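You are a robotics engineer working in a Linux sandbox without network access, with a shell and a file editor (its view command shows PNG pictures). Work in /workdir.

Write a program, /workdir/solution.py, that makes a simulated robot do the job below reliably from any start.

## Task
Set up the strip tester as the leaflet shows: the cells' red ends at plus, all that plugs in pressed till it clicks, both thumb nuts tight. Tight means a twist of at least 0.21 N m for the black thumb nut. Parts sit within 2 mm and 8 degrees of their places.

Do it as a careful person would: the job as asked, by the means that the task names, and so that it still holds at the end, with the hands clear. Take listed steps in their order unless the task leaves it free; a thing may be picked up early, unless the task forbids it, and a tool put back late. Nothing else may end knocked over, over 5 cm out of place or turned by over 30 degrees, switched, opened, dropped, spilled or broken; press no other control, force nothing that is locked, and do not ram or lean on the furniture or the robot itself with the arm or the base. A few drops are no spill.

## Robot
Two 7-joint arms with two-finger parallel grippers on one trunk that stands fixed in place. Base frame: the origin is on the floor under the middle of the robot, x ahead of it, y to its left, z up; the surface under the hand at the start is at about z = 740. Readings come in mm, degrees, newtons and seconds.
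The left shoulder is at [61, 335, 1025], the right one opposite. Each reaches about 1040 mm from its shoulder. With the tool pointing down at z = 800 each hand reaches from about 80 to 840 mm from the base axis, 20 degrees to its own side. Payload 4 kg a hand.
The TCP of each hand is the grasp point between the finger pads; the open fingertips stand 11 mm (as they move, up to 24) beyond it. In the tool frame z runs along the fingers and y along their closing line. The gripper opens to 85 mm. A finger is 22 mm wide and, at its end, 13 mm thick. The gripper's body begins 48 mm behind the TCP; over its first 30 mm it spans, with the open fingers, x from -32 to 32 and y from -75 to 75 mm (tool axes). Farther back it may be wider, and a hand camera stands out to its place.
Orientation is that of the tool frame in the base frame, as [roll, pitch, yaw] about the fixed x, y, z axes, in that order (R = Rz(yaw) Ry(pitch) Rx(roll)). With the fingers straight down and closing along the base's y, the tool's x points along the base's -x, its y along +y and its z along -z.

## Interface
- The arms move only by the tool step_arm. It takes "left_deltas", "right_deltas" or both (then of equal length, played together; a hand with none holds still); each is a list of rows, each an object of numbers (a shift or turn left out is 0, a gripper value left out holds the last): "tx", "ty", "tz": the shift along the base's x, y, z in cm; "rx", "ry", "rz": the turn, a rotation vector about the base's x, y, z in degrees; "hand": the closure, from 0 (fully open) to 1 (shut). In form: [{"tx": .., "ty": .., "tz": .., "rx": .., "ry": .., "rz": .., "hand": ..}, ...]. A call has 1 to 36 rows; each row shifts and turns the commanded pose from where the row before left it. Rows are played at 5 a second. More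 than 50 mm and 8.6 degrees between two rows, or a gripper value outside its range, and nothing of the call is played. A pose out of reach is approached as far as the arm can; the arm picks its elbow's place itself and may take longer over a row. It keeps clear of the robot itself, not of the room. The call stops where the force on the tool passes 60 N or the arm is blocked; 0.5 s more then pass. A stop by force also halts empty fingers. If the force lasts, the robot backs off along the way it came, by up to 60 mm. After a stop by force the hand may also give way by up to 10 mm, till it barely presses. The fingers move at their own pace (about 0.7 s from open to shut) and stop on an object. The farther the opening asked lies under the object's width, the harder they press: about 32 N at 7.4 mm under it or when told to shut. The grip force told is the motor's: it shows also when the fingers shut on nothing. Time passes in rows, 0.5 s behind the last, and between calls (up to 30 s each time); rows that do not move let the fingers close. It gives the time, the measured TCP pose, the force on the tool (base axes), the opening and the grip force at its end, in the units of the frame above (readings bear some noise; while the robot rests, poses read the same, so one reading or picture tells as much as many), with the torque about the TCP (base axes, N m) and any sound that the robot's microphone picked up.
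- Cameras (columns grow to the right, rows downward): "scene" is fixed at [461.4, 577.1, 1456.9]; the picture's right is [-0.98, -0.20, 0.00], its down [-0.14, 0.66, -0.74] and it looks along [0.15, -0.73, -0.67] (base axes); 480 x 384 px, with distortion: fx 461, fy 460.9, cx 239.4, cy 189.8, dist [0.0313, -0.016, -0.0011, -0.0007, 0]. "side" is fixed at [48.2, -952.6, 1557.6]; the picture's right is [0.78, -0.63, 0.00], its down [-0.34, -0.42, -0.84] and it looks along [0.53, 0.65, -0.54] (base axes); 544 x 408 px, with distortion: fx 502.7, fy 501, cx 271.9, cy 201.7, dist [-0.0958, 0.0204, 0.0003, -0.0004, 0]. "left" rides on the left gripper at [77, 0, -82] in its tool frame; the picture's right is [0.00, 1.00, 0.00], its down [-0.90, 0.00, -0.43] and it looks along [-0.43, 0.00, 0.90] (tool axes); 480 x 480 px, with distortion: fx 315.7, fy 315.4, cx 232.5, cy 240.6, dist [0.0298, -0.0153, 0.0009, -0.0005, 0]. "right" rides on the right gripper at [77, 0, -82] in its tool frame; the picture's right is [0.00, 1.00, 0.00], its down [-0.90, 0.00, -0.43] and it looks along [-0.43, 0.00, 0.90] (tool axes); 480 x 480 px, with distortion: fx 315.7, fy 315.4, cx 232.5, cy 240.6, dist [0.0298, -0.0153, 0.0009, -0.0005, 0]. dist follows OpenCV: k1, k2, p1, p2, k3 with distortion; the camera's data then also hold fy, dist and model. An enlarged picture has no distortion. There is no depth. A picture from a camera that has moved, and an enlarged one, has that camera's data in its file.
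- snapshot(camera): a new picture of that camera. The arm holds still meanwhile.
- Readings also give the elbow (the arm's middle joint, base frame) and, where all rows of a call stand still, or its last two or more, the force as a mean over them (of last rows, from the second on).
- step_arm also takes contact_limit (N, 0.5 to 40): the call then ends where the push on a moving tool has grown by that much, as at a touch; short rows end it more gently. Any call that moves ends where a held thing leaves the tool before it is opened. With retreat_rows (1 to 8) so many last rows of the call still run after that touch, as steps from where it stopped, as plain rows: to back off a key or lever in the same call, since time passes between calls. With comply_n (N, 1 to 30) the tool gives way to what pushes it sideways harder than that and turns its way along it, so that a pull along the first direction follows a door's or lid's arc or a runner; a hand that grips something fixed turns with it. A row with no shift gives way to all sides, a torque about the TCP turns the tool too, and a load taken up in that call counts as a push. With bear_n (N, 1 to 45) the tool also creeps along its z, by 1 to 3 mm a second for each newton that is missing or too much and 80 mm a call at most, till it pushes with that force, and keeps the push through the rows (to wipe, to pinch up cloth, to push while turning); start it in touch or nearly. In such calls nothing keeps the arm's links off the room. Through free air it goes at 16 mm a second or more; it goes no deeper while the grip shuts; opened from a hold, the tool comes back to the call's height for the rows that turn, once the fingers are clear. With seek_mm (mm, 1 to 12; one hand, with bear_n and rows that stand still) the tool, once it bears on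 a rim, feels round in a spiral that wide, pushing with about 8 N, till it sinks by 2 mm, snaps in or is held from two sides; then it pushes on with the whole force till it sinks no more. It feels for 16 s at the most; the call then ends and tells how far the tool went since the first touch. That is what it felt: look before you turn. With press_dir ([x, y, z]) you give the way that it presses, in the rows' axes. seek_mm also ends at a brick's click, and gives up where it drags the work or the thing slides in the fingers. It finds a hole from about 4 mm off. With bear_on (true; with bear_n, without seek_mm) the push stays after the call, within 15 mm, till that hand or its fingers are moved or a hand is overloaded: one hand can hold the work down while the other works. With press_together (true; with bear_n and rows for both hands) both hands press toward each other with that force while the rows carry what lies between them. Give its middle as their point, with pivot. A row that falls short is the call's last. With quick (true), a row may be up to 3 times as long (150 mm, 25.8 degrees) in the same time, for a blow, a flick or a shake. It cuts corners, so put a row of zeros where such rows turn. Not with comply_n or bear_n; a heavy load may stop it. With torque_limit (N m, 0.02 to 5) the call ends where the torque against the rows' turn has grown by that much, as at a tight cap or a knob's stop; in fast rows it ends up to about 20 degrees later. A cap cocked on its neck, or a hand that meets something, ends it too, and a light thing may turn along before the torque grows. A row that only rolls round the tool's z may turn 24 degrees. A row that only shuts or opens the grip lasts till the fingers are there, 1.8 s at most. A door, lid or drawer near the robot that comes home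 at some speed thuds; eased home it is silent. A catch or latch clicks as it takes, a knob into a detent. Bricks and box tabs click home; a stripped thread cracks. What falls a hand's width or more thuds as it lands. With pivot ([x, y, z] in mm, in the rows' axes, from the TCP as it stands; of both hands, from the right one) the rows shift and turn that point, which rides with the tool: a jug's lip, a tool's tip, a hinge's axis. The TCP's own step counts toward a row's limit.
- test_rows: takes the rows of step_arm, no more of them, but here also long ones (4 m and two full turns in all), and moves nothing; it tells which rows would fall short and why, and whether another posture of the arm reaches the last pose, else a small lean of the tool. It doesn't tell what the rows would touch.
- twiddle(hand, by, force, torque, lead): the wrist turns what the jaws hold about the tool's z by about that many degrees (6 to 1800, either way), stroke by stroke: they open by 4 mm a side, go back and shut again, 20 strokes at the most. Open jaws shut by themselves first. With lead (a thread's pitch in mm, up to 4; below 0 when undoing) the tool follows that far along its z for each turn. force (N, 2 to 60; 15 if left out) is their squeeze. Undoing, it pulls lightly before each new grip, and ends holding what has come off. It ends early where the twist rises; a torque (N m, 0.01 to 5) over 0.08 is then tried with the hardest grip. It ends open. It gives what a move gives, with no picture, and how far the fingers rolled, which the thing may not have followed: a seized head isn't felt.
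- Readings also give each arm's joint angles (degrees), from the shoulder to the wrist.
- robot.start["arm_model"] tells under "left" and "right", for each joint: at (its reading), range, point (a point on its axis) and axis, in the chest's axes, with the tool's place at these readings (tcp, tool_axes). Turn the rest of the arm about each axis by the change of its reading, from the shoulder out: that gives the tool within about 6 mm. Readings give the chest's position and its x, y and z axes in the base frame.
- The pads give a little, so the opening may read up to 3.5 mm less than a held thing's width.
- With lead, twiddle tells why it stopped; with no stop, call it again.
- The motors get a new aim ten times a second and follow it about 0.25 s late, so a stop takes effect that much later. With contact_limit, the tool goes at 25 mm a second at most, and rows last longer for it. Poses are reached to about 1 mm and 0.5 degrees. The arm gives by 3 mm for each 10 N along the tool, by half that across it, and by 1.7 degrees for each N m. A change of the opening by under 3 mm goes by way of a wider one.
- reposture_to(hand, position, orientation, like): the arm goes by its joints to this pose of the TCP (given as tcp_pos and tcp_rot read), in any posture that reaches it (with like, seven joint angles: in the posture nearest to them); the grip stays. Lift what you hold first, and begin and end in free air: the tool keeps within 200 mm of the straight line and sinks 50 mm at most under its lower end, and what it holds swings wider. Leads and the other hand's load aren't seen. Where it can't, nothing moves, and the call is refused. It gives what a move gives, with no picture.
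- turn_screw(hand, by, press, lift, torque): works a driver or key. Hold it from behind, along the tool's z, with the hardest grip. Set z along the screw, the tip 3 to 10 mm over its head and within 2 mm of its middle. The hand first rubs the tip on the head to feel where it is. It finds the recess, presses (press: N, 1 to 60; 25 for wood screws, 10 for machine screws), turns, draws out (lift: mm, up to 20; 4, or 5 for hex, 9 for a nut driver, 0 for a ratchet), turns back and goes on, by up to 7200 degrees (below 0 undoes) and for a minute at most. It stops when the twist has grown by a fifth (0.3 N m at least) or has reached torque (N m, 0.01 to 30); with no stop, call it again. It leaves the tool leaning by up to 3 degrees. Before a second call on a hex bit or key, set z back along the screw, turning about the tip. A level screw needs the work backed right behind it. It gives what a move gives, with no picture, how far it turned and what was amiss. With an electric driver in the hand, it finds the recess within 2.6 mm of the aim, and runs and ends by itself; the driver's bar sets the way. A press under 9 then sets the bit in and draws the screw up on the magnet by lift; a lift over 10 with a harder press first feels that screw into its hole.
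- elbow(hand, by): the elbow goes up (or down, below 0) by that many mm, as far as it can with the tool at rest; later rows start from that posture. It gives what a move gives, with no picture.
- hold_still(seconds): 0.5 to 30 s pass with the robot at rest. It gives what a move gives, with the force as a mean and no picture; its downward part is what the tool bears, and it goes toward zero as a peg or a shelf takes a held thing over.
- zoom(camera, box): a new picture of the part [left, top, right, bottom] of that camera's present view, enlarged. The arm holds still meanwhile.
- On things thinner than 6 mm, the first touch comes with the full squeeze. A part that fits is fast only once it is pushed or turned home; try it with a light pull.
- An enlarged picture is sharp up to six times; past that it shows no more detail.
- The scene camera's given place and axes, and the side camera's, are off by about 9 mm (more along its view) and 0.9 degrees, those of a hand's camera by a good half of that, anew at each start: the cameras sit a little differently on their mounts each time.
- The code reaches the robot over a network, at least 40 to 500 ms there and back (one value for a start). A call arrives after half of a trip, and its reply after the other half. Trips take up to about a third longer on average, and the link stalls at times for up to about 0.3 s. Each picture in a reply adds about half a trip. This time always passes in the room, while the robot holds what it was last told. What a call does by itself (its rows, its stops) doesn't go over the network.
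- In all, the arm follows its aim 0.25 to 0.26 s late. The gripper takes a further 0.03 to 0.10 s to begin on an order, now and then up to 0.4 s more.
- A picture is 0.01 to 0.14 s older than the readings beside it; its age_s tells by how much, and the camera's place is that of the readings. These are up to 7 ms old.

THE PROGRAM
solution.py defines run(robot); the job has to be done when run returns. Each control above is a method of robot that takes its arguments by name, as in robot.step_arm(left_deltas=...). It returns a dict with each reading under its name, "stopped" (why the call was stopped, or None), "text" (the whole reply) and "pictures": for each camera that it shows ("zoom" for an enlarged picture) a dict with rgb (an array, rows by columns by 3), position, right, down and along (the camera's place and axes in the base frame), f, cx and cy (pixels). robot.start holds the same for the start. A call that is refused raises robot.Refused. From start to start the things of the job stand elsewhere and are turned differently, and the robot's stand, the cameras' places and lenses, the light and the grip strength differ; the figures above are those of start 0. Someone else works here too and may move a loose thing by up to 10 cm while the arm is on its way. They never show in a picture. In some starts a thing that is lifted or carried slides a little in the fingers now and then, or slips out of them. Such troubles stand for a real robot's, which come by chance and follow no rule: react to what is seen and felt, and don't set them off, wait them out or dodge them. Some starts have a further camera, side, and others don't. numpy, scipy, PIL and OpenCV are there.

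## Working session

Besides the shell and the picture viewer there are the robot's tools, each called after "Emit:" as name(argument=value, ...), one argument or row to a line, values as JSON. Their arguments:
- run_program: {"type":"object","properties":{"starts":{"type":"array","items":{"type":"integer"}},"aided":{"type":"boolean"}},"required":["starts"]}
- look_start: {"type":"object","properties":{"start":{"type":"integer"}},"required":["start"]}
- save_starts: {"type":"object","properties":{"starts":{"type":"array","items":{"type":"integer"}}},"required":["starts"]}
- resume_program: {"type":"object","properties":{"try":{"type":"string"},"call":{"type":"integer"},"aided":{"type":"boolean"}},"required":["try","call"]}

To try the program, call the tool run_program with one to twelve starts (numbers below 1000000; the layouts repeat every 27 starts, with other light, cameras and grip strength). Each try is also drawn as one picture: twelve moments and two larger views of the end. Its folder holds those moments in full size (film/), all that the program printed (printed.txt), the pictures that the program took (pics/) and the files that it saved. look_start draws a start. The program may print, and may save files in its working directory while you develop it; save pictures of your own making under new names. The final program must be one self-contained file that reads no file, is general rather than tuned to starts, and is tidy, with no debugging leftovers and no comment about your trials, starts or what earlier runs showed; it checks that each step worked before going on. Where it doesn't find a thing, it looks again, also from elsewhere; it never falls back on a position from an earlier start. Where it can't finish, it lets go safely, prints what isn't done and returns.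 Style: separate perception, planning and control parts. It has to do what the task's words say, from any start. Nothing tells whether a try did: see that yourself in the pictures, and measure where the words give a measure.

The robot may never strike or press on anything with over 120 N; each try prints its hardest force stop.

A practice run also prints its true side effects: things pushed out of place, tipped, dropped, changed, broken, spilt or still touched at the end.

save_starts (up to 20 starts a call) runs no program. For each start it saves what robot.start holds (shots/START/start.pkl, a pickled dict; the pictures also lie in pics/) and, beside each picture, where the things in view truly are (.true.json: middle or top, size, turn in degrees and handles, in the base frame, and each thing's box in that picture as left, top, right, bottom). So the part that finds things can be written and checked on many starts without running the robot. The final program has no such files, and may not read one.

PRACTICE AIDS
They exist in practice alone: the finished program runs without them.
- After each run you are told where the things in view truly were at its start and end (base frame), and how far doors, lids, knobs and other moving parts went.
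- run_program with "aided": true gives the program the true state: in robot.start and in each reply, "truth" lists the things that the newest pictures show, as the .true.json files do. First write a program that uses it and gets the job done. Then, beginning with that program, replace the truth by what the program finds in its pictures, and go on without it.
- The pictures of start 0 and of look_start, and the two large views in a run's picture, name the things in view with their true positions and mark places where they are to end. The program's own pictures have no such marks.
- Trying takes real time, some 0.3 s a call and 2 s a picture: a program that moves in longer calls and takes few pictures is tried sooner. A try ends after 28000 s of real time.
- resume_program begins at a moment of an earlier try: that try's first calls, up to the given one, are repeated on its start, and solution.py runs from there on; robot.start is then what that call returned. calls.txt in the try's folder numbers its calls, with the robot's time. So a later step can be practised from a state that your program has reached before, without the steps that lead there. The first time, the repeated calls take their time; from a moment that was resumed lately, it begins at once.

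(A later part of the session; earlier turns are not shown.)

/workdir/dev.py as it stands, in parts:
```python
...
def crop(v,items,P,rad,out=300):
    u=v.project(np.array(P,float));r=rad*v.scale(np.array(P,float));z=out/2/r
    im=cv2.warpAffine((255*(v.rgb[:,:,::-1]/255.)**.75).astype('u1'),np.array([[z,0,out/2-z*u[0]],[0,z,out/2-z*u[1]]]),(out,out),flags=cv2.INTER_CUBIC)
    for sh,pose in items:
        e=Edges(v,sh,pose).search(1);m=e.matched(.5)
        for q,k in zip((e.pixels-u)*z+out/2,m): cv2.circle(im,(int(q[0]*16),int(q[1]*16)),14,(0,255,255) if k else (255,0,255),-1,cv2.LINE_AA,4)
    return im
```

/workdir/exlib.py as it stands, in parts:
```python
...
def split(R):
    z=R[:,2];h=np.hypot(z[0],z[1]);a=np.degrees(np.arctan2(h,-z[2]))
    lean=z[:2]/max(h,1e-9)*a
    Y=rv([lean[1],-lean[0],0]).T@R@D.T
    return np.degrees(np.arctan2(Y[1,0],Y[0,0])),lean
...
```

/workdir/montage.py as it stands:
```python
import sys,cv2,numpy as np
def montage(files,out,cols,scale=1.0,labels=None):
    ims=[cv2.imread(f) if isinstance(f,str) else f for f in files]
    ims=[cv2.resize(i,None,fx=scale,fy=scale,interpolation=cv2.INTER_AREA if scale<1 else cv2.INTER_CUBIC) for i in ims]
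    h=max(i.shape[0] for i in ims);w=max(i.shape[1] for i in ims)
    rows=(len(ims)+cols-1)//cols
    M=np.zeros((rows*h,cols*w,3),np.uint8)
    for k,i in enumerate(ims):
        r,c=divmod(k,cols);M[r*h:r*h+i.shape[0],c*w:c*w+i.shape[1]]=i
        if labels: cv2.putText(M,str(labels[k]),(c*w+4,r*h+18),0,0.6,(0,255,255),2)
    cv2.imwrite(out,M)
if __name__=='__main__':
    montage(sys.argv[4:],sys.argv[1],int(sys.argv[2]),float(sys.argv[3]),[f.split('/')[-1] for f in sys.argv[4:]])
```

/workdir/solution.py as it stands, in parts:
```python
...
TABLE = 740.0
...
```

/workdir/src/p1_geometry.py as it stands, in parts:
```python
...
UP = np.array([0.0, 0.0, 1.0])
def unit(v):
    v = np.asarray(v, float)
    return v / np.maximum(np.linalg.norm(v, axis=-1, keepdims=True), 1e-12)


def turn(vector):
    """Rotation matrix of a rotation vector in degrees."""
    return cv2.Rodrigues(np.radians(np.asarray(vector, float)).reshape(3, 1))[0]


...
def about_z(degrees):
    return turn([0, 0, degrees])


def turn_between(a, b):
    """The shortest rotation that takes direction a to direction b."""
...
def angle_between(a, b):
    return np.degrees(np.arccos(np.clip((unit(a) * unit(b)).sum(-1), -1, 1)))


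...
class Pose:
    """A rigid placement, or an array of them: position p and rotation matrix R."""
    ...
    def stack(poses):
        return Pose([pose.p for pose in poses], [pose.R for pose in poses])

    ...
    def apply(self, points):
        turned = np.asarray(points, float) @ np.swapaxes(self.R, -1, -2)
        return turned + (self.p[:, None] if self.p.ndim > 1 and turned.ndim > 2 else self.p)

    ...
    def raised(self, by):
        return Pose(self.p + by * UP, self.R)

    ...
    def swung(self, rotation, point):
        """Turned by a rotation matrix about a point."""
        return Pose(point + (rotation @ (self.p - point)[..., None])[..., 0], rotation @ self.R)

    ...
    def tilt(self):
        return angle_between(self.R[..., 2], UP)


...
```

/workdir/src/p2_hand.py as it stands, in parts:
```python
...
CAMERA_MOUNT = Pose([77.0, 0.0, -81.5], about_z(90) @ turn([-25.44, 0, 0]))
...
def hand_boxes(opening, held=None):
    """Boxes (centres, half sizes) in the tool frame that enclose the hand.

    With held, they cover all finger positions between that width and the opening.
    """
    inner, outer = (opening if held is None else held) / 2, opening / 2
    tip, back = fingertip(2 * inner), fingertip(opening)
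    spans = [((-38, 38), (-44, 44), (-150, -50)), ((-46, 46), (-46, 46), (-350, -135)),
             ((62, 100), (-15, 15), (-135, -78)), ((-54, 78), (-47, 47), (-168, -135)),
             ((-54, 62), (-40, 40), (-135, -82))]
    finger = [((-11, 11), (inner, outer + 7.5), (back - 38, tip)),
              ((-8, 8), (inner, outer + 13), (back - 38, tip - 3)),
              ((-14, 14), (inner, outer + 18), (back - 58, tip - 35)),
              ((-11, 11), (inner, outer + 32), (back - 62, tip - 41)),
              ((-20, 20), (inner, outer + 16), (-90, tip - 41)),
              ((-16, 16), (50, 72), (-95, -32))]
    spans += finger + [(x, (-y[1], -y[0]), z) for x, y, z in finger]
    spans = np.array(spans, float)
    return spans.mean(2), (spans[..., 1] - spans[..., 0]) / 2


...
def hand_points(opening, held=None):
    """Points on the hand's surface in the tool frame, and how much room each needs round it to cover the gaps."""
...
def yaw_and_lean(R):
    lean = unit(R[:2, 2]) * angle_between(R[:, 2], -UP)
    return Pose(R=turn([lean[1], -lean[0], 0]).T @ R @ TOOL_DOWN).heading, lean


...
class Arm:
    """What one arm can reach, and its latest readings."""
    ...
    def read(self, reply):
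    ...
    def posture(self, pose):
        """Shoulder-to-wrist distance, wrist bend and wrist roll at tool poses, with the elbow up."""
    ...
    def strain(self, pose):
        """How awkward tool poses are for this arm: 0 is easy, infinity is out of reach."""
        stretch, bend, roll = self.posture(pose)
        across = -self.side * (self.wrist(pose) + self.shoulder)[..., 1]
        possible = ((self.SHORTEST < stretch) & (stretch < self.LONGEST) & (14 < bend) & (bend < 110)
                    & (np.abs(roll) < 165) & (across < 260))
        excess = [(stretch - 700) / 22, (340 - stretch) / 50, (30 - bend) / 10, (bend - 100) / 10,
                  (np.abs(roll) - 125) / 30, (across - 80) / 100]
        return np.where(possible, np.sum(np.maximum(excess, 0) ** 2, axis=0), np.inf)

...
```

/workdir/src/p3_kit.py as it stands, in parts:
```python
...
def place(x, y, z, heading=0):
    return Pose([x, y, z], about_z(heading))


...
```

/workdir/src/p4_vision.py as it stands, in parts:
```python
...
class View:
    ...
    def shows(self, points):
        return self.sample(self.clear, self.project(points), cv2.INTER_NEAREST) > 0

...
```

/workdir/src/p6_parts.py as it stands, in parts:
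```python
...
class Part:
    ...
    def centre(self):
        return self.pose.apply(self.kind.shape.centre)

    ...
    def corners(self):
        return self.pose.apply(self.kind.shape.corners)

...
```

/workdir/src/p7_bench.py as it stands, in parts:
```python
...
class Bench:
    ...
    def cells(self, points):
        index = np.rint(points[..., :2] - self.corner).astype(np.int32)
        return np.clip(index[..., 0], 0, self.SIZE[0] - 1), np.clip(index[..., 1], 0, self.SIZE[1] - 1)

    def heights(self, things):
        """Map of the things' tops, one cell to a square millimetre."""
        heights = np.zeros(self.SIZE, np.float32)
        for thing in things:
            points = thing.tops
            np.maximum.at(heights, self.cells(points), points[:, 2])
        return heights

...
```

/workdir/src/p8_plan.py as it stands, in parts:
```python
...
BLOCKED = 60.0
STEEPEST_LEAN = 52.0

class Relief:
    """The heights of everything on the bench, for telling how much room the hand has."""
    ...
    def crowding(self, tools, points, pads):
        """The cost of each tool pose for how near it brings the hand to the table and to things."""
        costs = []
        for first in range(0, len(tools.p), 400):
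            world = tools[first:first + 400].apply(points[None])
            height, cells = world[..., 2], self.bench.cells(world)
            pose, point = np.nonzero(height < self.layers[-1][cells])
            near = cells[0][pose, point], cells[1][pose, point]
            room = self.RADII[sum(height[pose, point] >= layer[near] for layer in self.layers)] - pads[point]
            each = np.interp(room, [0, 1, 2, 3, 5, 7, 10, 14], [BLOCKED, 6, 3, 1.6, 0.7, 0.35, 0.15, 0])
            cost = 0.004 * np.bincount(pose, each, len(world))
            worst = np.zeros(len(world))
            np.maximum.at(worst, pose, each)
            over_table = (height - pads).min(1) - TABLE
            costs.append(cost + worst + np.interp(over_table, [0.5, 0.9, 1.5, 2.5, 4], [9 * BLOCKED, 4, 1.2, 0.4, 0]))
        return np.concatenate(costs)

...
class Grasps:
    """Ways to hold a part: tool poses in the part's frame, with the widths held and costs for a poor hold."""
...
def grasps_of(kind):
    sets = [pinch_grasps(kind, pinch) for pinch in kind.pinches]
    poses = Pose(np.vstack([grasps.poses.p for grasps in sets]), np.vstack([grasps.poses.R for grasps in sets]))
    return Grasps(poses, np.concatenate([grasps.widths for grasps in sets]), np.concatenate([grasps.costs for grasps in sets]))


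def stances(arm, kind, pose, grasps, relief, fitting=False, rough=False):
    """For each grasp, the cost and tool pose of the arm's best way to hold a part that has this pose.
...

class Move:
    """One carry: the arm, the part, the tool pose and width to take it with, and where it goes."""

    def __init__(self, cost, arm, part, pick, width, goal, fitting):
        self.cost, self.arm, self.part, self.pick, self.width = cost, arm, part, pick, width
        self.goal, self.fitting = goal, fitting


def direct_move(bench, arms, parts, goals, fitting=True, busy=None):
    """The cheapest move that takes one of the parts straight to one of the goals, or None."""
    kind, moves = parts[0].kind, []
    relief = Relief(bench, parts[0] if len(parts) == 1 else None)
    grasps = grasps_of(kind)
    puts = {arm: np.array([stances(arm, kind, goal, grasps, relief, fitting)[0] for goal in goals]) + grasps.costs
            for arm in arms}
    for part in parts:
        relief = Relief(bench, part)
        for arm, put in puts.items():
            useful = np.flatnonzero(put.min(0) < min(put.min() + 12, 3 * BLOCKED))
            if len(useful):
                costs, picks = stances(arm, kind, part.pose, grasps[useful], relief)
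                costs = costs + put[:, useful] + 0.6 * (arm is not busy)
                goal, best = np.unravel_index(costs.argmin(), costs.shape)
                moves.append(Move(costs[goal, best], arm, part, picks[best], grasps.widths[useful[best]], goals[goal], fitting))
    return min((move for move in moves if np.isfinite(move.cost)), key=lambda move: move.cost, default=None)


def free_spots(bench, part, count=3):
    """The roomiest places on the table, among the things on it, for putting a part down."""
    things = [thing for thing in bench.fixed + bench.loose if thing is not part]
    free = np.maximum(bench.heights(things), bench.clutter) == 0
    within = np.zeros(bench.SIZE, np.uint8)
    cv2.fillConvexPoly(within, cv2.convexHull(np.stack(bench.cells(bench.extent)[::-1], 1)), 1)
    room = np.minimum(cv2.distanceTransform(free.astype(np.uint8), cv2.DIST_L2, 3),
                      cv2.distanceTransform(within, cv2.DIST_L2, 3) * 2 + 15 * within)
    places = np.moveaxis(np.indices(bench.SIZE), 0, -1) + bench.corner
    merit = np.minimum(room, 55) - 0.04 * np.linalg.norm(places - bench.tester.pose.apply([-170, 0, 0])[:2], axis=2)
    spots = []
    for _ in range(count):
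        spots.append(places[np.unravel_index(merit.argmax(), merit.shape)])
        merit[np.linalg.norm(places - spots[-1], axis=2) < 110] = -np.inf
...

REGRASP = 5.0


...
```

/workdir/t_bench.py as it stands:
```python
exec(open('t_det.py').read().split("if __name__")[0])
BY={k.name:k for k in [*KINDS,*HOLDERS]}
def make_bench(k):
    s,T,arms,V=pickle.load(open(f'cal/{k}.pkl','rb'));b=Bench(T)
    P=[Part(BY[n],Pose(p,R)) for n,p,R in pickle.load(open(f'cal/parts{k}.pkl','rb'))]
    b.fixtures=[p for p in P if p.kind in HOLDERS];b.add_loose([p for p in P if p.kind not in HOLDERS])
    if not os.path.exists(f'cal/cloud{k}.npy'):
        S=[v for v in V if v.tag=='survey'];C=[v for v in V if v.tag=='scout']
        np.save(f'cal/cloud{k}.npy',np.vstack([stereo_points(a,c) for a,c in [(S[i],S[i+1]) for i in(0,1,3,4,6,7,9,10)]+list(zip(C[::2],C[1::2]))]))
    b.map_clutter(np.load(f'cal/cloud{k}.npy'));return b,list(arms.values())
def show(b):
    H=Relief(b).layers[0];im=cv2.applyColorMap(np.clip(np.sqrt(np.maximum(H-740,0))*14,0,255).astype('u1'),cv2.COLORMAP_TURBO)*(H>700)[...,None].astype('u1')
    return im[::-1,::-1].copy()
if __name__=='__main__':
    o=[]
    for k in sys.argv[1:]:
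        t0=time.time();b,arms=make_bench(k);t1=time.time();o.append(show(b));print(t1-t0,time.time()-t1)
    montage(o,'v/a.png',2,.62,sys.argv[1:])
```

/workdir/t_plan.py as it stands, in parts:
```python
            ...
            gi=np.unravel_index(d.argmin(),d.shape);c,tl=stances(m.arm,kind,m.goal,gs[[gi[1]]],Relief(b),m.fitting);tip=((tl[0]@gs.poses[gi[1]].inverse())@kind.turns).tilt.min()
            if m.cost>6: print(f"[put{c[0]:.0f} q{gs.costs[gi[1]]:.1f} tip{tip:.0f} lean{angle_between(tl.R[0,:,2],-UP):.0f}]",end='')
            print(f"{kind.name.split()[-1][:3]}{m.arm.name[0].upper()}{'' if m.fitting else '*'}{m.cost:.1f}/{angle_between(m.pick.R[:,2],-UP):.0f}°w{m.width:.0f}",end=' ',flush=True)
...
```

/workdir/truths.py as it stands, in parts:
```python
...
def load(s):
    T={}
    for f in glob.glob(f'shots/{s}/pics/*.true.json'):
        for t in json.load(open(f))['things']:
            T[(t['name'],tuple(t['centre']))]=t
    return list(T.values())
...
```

View /workdir/v/a.png

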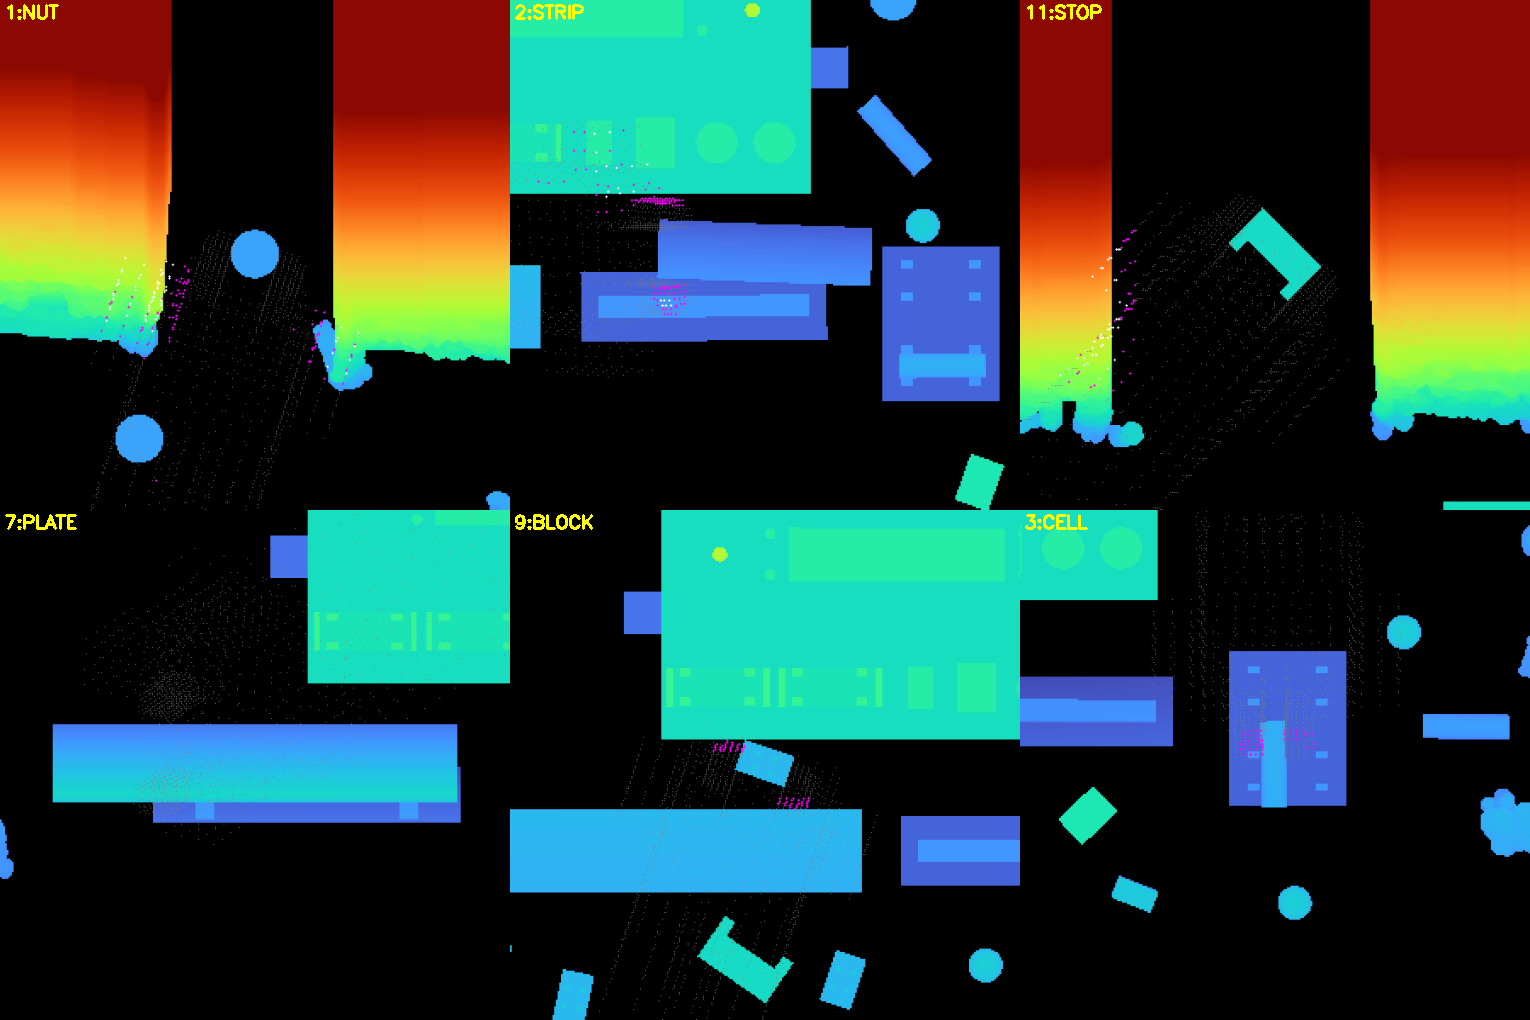

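```bash
cd /workdir && python3 - <<'E'
s=open('src/p8_plan.py').read()
s=s.replace("STEEPEST_LEAN = 52.0","REGRASP = 5.0\nSTEEPEST_LEAN = 63.0")
a=s.index('class Move:')
s=s[:a]+'''class Move:
    """One carry: the arm, the part, the tool pose and width to take it with, and where it goes."""

    def __init__(self, cost, arm, part, pick, width, goal, fitting):
        self.cost, self.arm, self.part, self.pick, self.width = cost, arm, part, pick, width
        self.goal, self.fitting = goal, fitting


def cheapest(moves):
    return min((move for move in moves if move and np.isfinite(move.cost)), key=lambda move: move.cost, default=None)


def direct_move(bench, arms, parts, goals, busy, fitting=True, guise=None):
    """The cheapest move that takes one of the parts straight to one of the goals, or None.

    busy is the arm that is at work already. guise is a pose and grasps to use in place of the part's own.
    """
    kind, moves = parts[0].kind, []
    relief = Relief(bench, parts[0] if len(parts) == 1 else None)
    grasps = guise[1] if guise else grasps_of(kind)
    puts = {arm: np.array([stances(arm, kind, goal, grasps, relief, fitting)[0] for goal in goals]) + grasps.costs
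            for arm in arms}
    for part in parts:
        relief = Relief(bench, part)
        for arm, put in puts.items():
            useful = np.flatnonzero(put.min(0) < min(put.min() + 20, 3 * BLOCKED))
            if len(useful):
                costs, picks = stances(arm, kind, guise[0] if guise else part.pose, grasps[useful], relief)
                costs = costs + put[:, useful] + 0.6 * (arm is not busy)
                goal, best = np.unravel_index(costs.argmin(), costs.shape)
                moves.append(Move(costs[goal, best], arm, part, picks[best], grasps.widths[useful[best]], goals[goal], fitting))
    return cheapest(moves)


def guises(part):
    """Poses near the part's own, with grasps that would hold it askew: enough to fetch it out of a tight place."""
    kind, found = part.kind, []
    for pinch in kind.pinches:
        axis = part.pose.R[:, pinch.axis]
        grasps = grasps_of(kind)[np.abs(grasps_of(kind).poses.R[:, pinch.axis, 1]) > 0.9]
        poses = [part.pose.swung(about_z(angle), part.centre) for angle in (-28, -14, 14, 28)] * (len(kind.turns.p) < 3)
        if 0.07 < abs(axis[2]) < 0.6:
            level = part.pose.swung(turn_between(axis, unit(axis * [1, 1, 0])), part.centre)
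            poses.append(level.raised(max(part.corners[:, 2].min(), TABLE) - level.apply(kind.shape.corners)[:, 2].min()))
        for pose in poses:
            across = (part.corners - pose.apply((pinch.low + pinch.high) / 2)) @ pose.R[:, pinch.axis]
            width = max(2 * np.abs(across).max(), grasps.widths[0])
            if width < grasps.widths[0] + 14:
                found.append((pose, Grasps(grasps.poses, np.full(len(grasps.costs), width), grasps.costs + 4)))
    return found


def free_spots(bench, part, count=3):
    """The roomiest places on the table, among the things on it, for putting a part down."""
    things = [thing for thing in bench.fixed + bench.loose if thing is not part]
    free = np.maximum(bench.heights(things), bench.clutter) == 0
    within = np.zeros(bench.SIZE, np.uint8)
    cv2.fillConvexPoly(within, cv2.convexHull(np.stack(bench.cells(bench.extent)[::-1], 1)), 1)
    room = np.minimum(cv2.distanceTransform(free.astype(np.uint8), cv2.DIST_L2, 3),
                      cv2.distanceTransform(within, cv2.DIST_L2, 3) * 2 + 15 * within)
    places = np.moveaxis(np.indices(bench.SIZE), 0, -1) + bench.corner
    merit = np.minimum(room, 55) - 0.04 * np.linalg.norm(places - bench.tester.pose.apply([-170, 0, 0])[:2], axis=2)
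    spots = []
    for _ in range(count):
        spots.append(places[np.unravel_index(merit.argmax(), merit.shape)])
        merit[np.linalg.norm(places - spots[-1], axis=2) < 110] = -np.inf
    return spots


def rest_poses(bench, part, relief):
    """Poses on free parts of the table in which a part could be put down."""
    kind, poses = part.kind, []
    tumbled = (part.pose @ kind.turns).tilt.min() > 45
    for spot, rest in itertools.product(free_spots(bench, part), [kind.upright] + kind.tumbles * int(tumbled)):
        alike = []
        for heading in range(0, 360, 30):
            pose = Pose([*spot, 0], about_z(heading)) @ rest
            new = not any(np.abs(R - pose.R).max((1, 2)).min() < 1e-3 for R in alike)
            if new and (relief.layers[4][bench.cells(pose.apply(kind.shape.points))] < TABLE).all():
                alike.append(pose.R @ kind.turns.R)
                poses.append(pose)
    return poses


def staged_move(bench, arms, part, goals, busy):
    """The first move of the cheapest way to a goal on which the part is put down and taken anew, or None."""
    kind, relief = part.kind, Relief(bench, part)
    rests = rest_poses(bench, part, relief)
    if not rests:
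        return None
    grasps = grasps_of(kind)[::2]

    def holds(pose, **options):
        return np.concatenate([stances(arm, kind, pose, grasps, relief, **options)[0] + grasps.costs / 2 for arm in arms])

    def first_move(guise):
        costs = (between + holds(guise[0] if guise else part.pose)).min(1) + onward
        moves = []
        for index in np.argsort(costs)[:2]:
            move = np.isfinite(costs[index]) and direct_move(bench, arms, [part], [rests[index]], busy, False, guise)
            if move:
                move.cost += onward[index]
                moves.append(move)
        return cheapest(moves)

    between = np.array([holds(rest, rough=True) for rest in rests])
    onward = (between + np.min([holds(goal, fitting=True) for goal in goals], axis=0)).min(1) + REGRASP
    onward = np.minimum(onward, (between + (between + onward[:, None]).min(0)).min(1) + REGRASP)
    move = first_move(None)
    if move and move.cost < onward.min() + 14:
        return move
    return cheapest([move, *map(first_move, guises(part))])


def best_move(bench, arms, parts, goals, busy):
    """The next move toward getting one of the parts to one of the goals, or None."""
    move = direct_move(bench, arms, parts, goals, busy)
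    if move and move.cost < 10:
        return move
    return cheapest([move, *[staged_move(bench, arms, part, goals, busy) for part in parts[:2]]])
'''
open('src/p8_plan.py','w').write(s)
s=open('t_plan.py').read()
s=s.replace("if m.cost>6:","if m.cost>9:")
open('t_plan.py','w').write(s)
E
export OMP_NUM_THREADS=1 OPENBLAS_NUM_THREADS=1; (python3 t_plan.py 0 1 2  > /tmp/a.txt 2>&1 &  python3 t_plan.py 7 9 11 >/tmp/b.txt 2>&1; wait); cat /tmp/a.txt /tmp/b.txt;python3 t_hard.py 1:NUT 11:STOP
```

```text
layout 0 [775. -90.]: bloL4.9/30°w18 [put12 q2.0 tip4 lean41]bloR15.2/40°w30 [put11 q2.0 tip4 lean41]bloR14.0/40°w30 [put13 q2.0 tip5 lean31]bloR15.6/30°w30 [put12 q2.2 tip5 lean31]bloR17.8/27°w30 [put0 q0.1 tip0 lean0]bloL*19.8/0°w18 [put11 q2.2 tip5 lean31]bloR14.6/30°w30 [put11 q0.8 tip4 lean51]stoL15.8/50°w48 [put0 q0.1 tip0 lean10]stoL*16.2/10°w48 [put10 q0.1 tip5 lean31]stoR10.8/30°w48 [put16 q1.5 tip6 lean32]strR20.5/36°w34 sleR3.3/40°w17 sleL4.1/40°w17 [put11 q0.2 tip4 lean41]plaR13.3/40°w48 nutR1.1/20°w28 nutR2.4/30°w28 celR3.0/10°w14 celR4.3/5°w14 fusR0.6/6°w24 relR0.8/1°w28 lamR0.7/0°w19 lamR3.1/10°w19 77 s
layout 1 [725. 110.]: bloL3.7/20°w30 bloL4.0/10°w30 bloL3.5/10°w30 bloL3.3/10°w30 bloL3.5/10°w30 bloL4.9/20°w30 stoL1.2/20°w48 stoL3.9/20°w48 strL3.1/10°w34 sleL3.6/30°w17 sleR4.2/40°w17 plaL3.3/20°w48 nutR1.8/20°w28 [put1 q2.0 tip0 lean40]nutR79.9/40°w28 celL5.2/24°w14 celL5.9/15°w14 fusL1.5/3°w24 relR1.7/20°w28 lamR1.7/10°w19 lamR1.0/0°w19 29 s
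layout 2 [726. -40.]: bloL3.3/20°w18 bloL5.1/40°w30 bloR5.1/20°w30 bloR4.5/20°w30 bloR4.3/20°w30 bloR3.4/10°w30 stoL2.7/30°w48 stoL4.6/50°w48 [putinf q2.8 tip0 lean0]strR*26.6/0°w34 [put10 q2.9 tip6 lean6]strR14.1/0°w34 sleR3.5/30°w17 sleL5.3/40°w17 plaR3.2/30°w48 nutR0.7/10°w28 nutR1.5/20°w28 celR2.0/10°w14 celR3.7/4°w14 fusR1.2/13°w24 relR0.2/0°w28 lamR0.9/0°w19 lamR0.8/0°w19 31 s
layout 7 [625.  60.]: bloL1.4/0°w30 bloL1.3/0°w30 bloL1.4/0°w30 bloL1.5/0°w30 bloL1.6/0°w30 bloL1.8/0°w30 stoL0.5/0°w48 stoL0.7/10°w48 strL2.1/0°w34 sleL3.3/40°w17 sleR4.0/40°w17 [put2 q2.3 tip0 lean30]plaR20.9/35°w48 nutR0.3/0°w28 nutR1.4/20°w28 celR2.3/5°w14 celL5.7/0°w14 fusR2.5/20°w12 relR2.8/0°w20 lamR1.0/0°w19 lamR1.1/10°w19 50 s
layout 9 [625.  60.]: bloR1.4/0°w30 bloR1.7/0°w30 bloL2.3/0°w30 bloL1.7/0°w30 bloL3.9/10°w30 [put2 q2.0 tip0 lean30]bloL13.9/30°w30 stoL0.5/0°w48 stoL0.8/0°w48 strL1.7/9°w34 sleL3.3/30°w17 sleR3.8/30°w17 plaR1.3/10°w48 nutR0.3/0°w28 nutR1.2/20°w28 celR1.7/0°w14 celR4.8/8°w14 fusR0.7/10°w24 relR0.3/0°w28 lamR1.1/10°w19 lamR0.8/0°w19 40 s
layout 11 [725. -90.]: bloR3.7/20°w30 bloR3.8/20°w30 bloR3.3/10°w30 bloR3.0/10°w30 bloR3.2/10°w30 bloR*8.8/10°w18 bloR2.3/10°w30 stoR1.7/20°w48 [put1 q0.0 tip0 lean40]stoL*76.3/40°w53 stoR2.7/30°w48 strR3.6/11°w34 sleR3.5/40°w17 sleL4.2/40°w17 plaR2.4/20°w48 nutR0.5/10°w28 nutR1.2/20°w28 celR1.3/5°w14 celR3.9/7°w14 fusR0.6/0°w24 relR0.3/0°w28 lamR1.1/0°w19 lamR0.8/0°w19 37 s
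1:NUT right 76.56249060879821 2.0106715885390196 [ 895.61 -175.2   768.02] (np.float64(-17.721873117856966), array([ 38.1 , -12.18])) [683.  36. 116.] 0.0 [ 912.01 -180.44  747.5 ] 0.0
11:STOP left 74.58129302894723 0.0280983813282519 [939.16 152.2  768.67] (np.float64(136.53072677808044), array([ 31.61, -27.53])) [724.  46.  57.] 1.1540554302200363 [944.72 147.53 756.  ] 0.0
```

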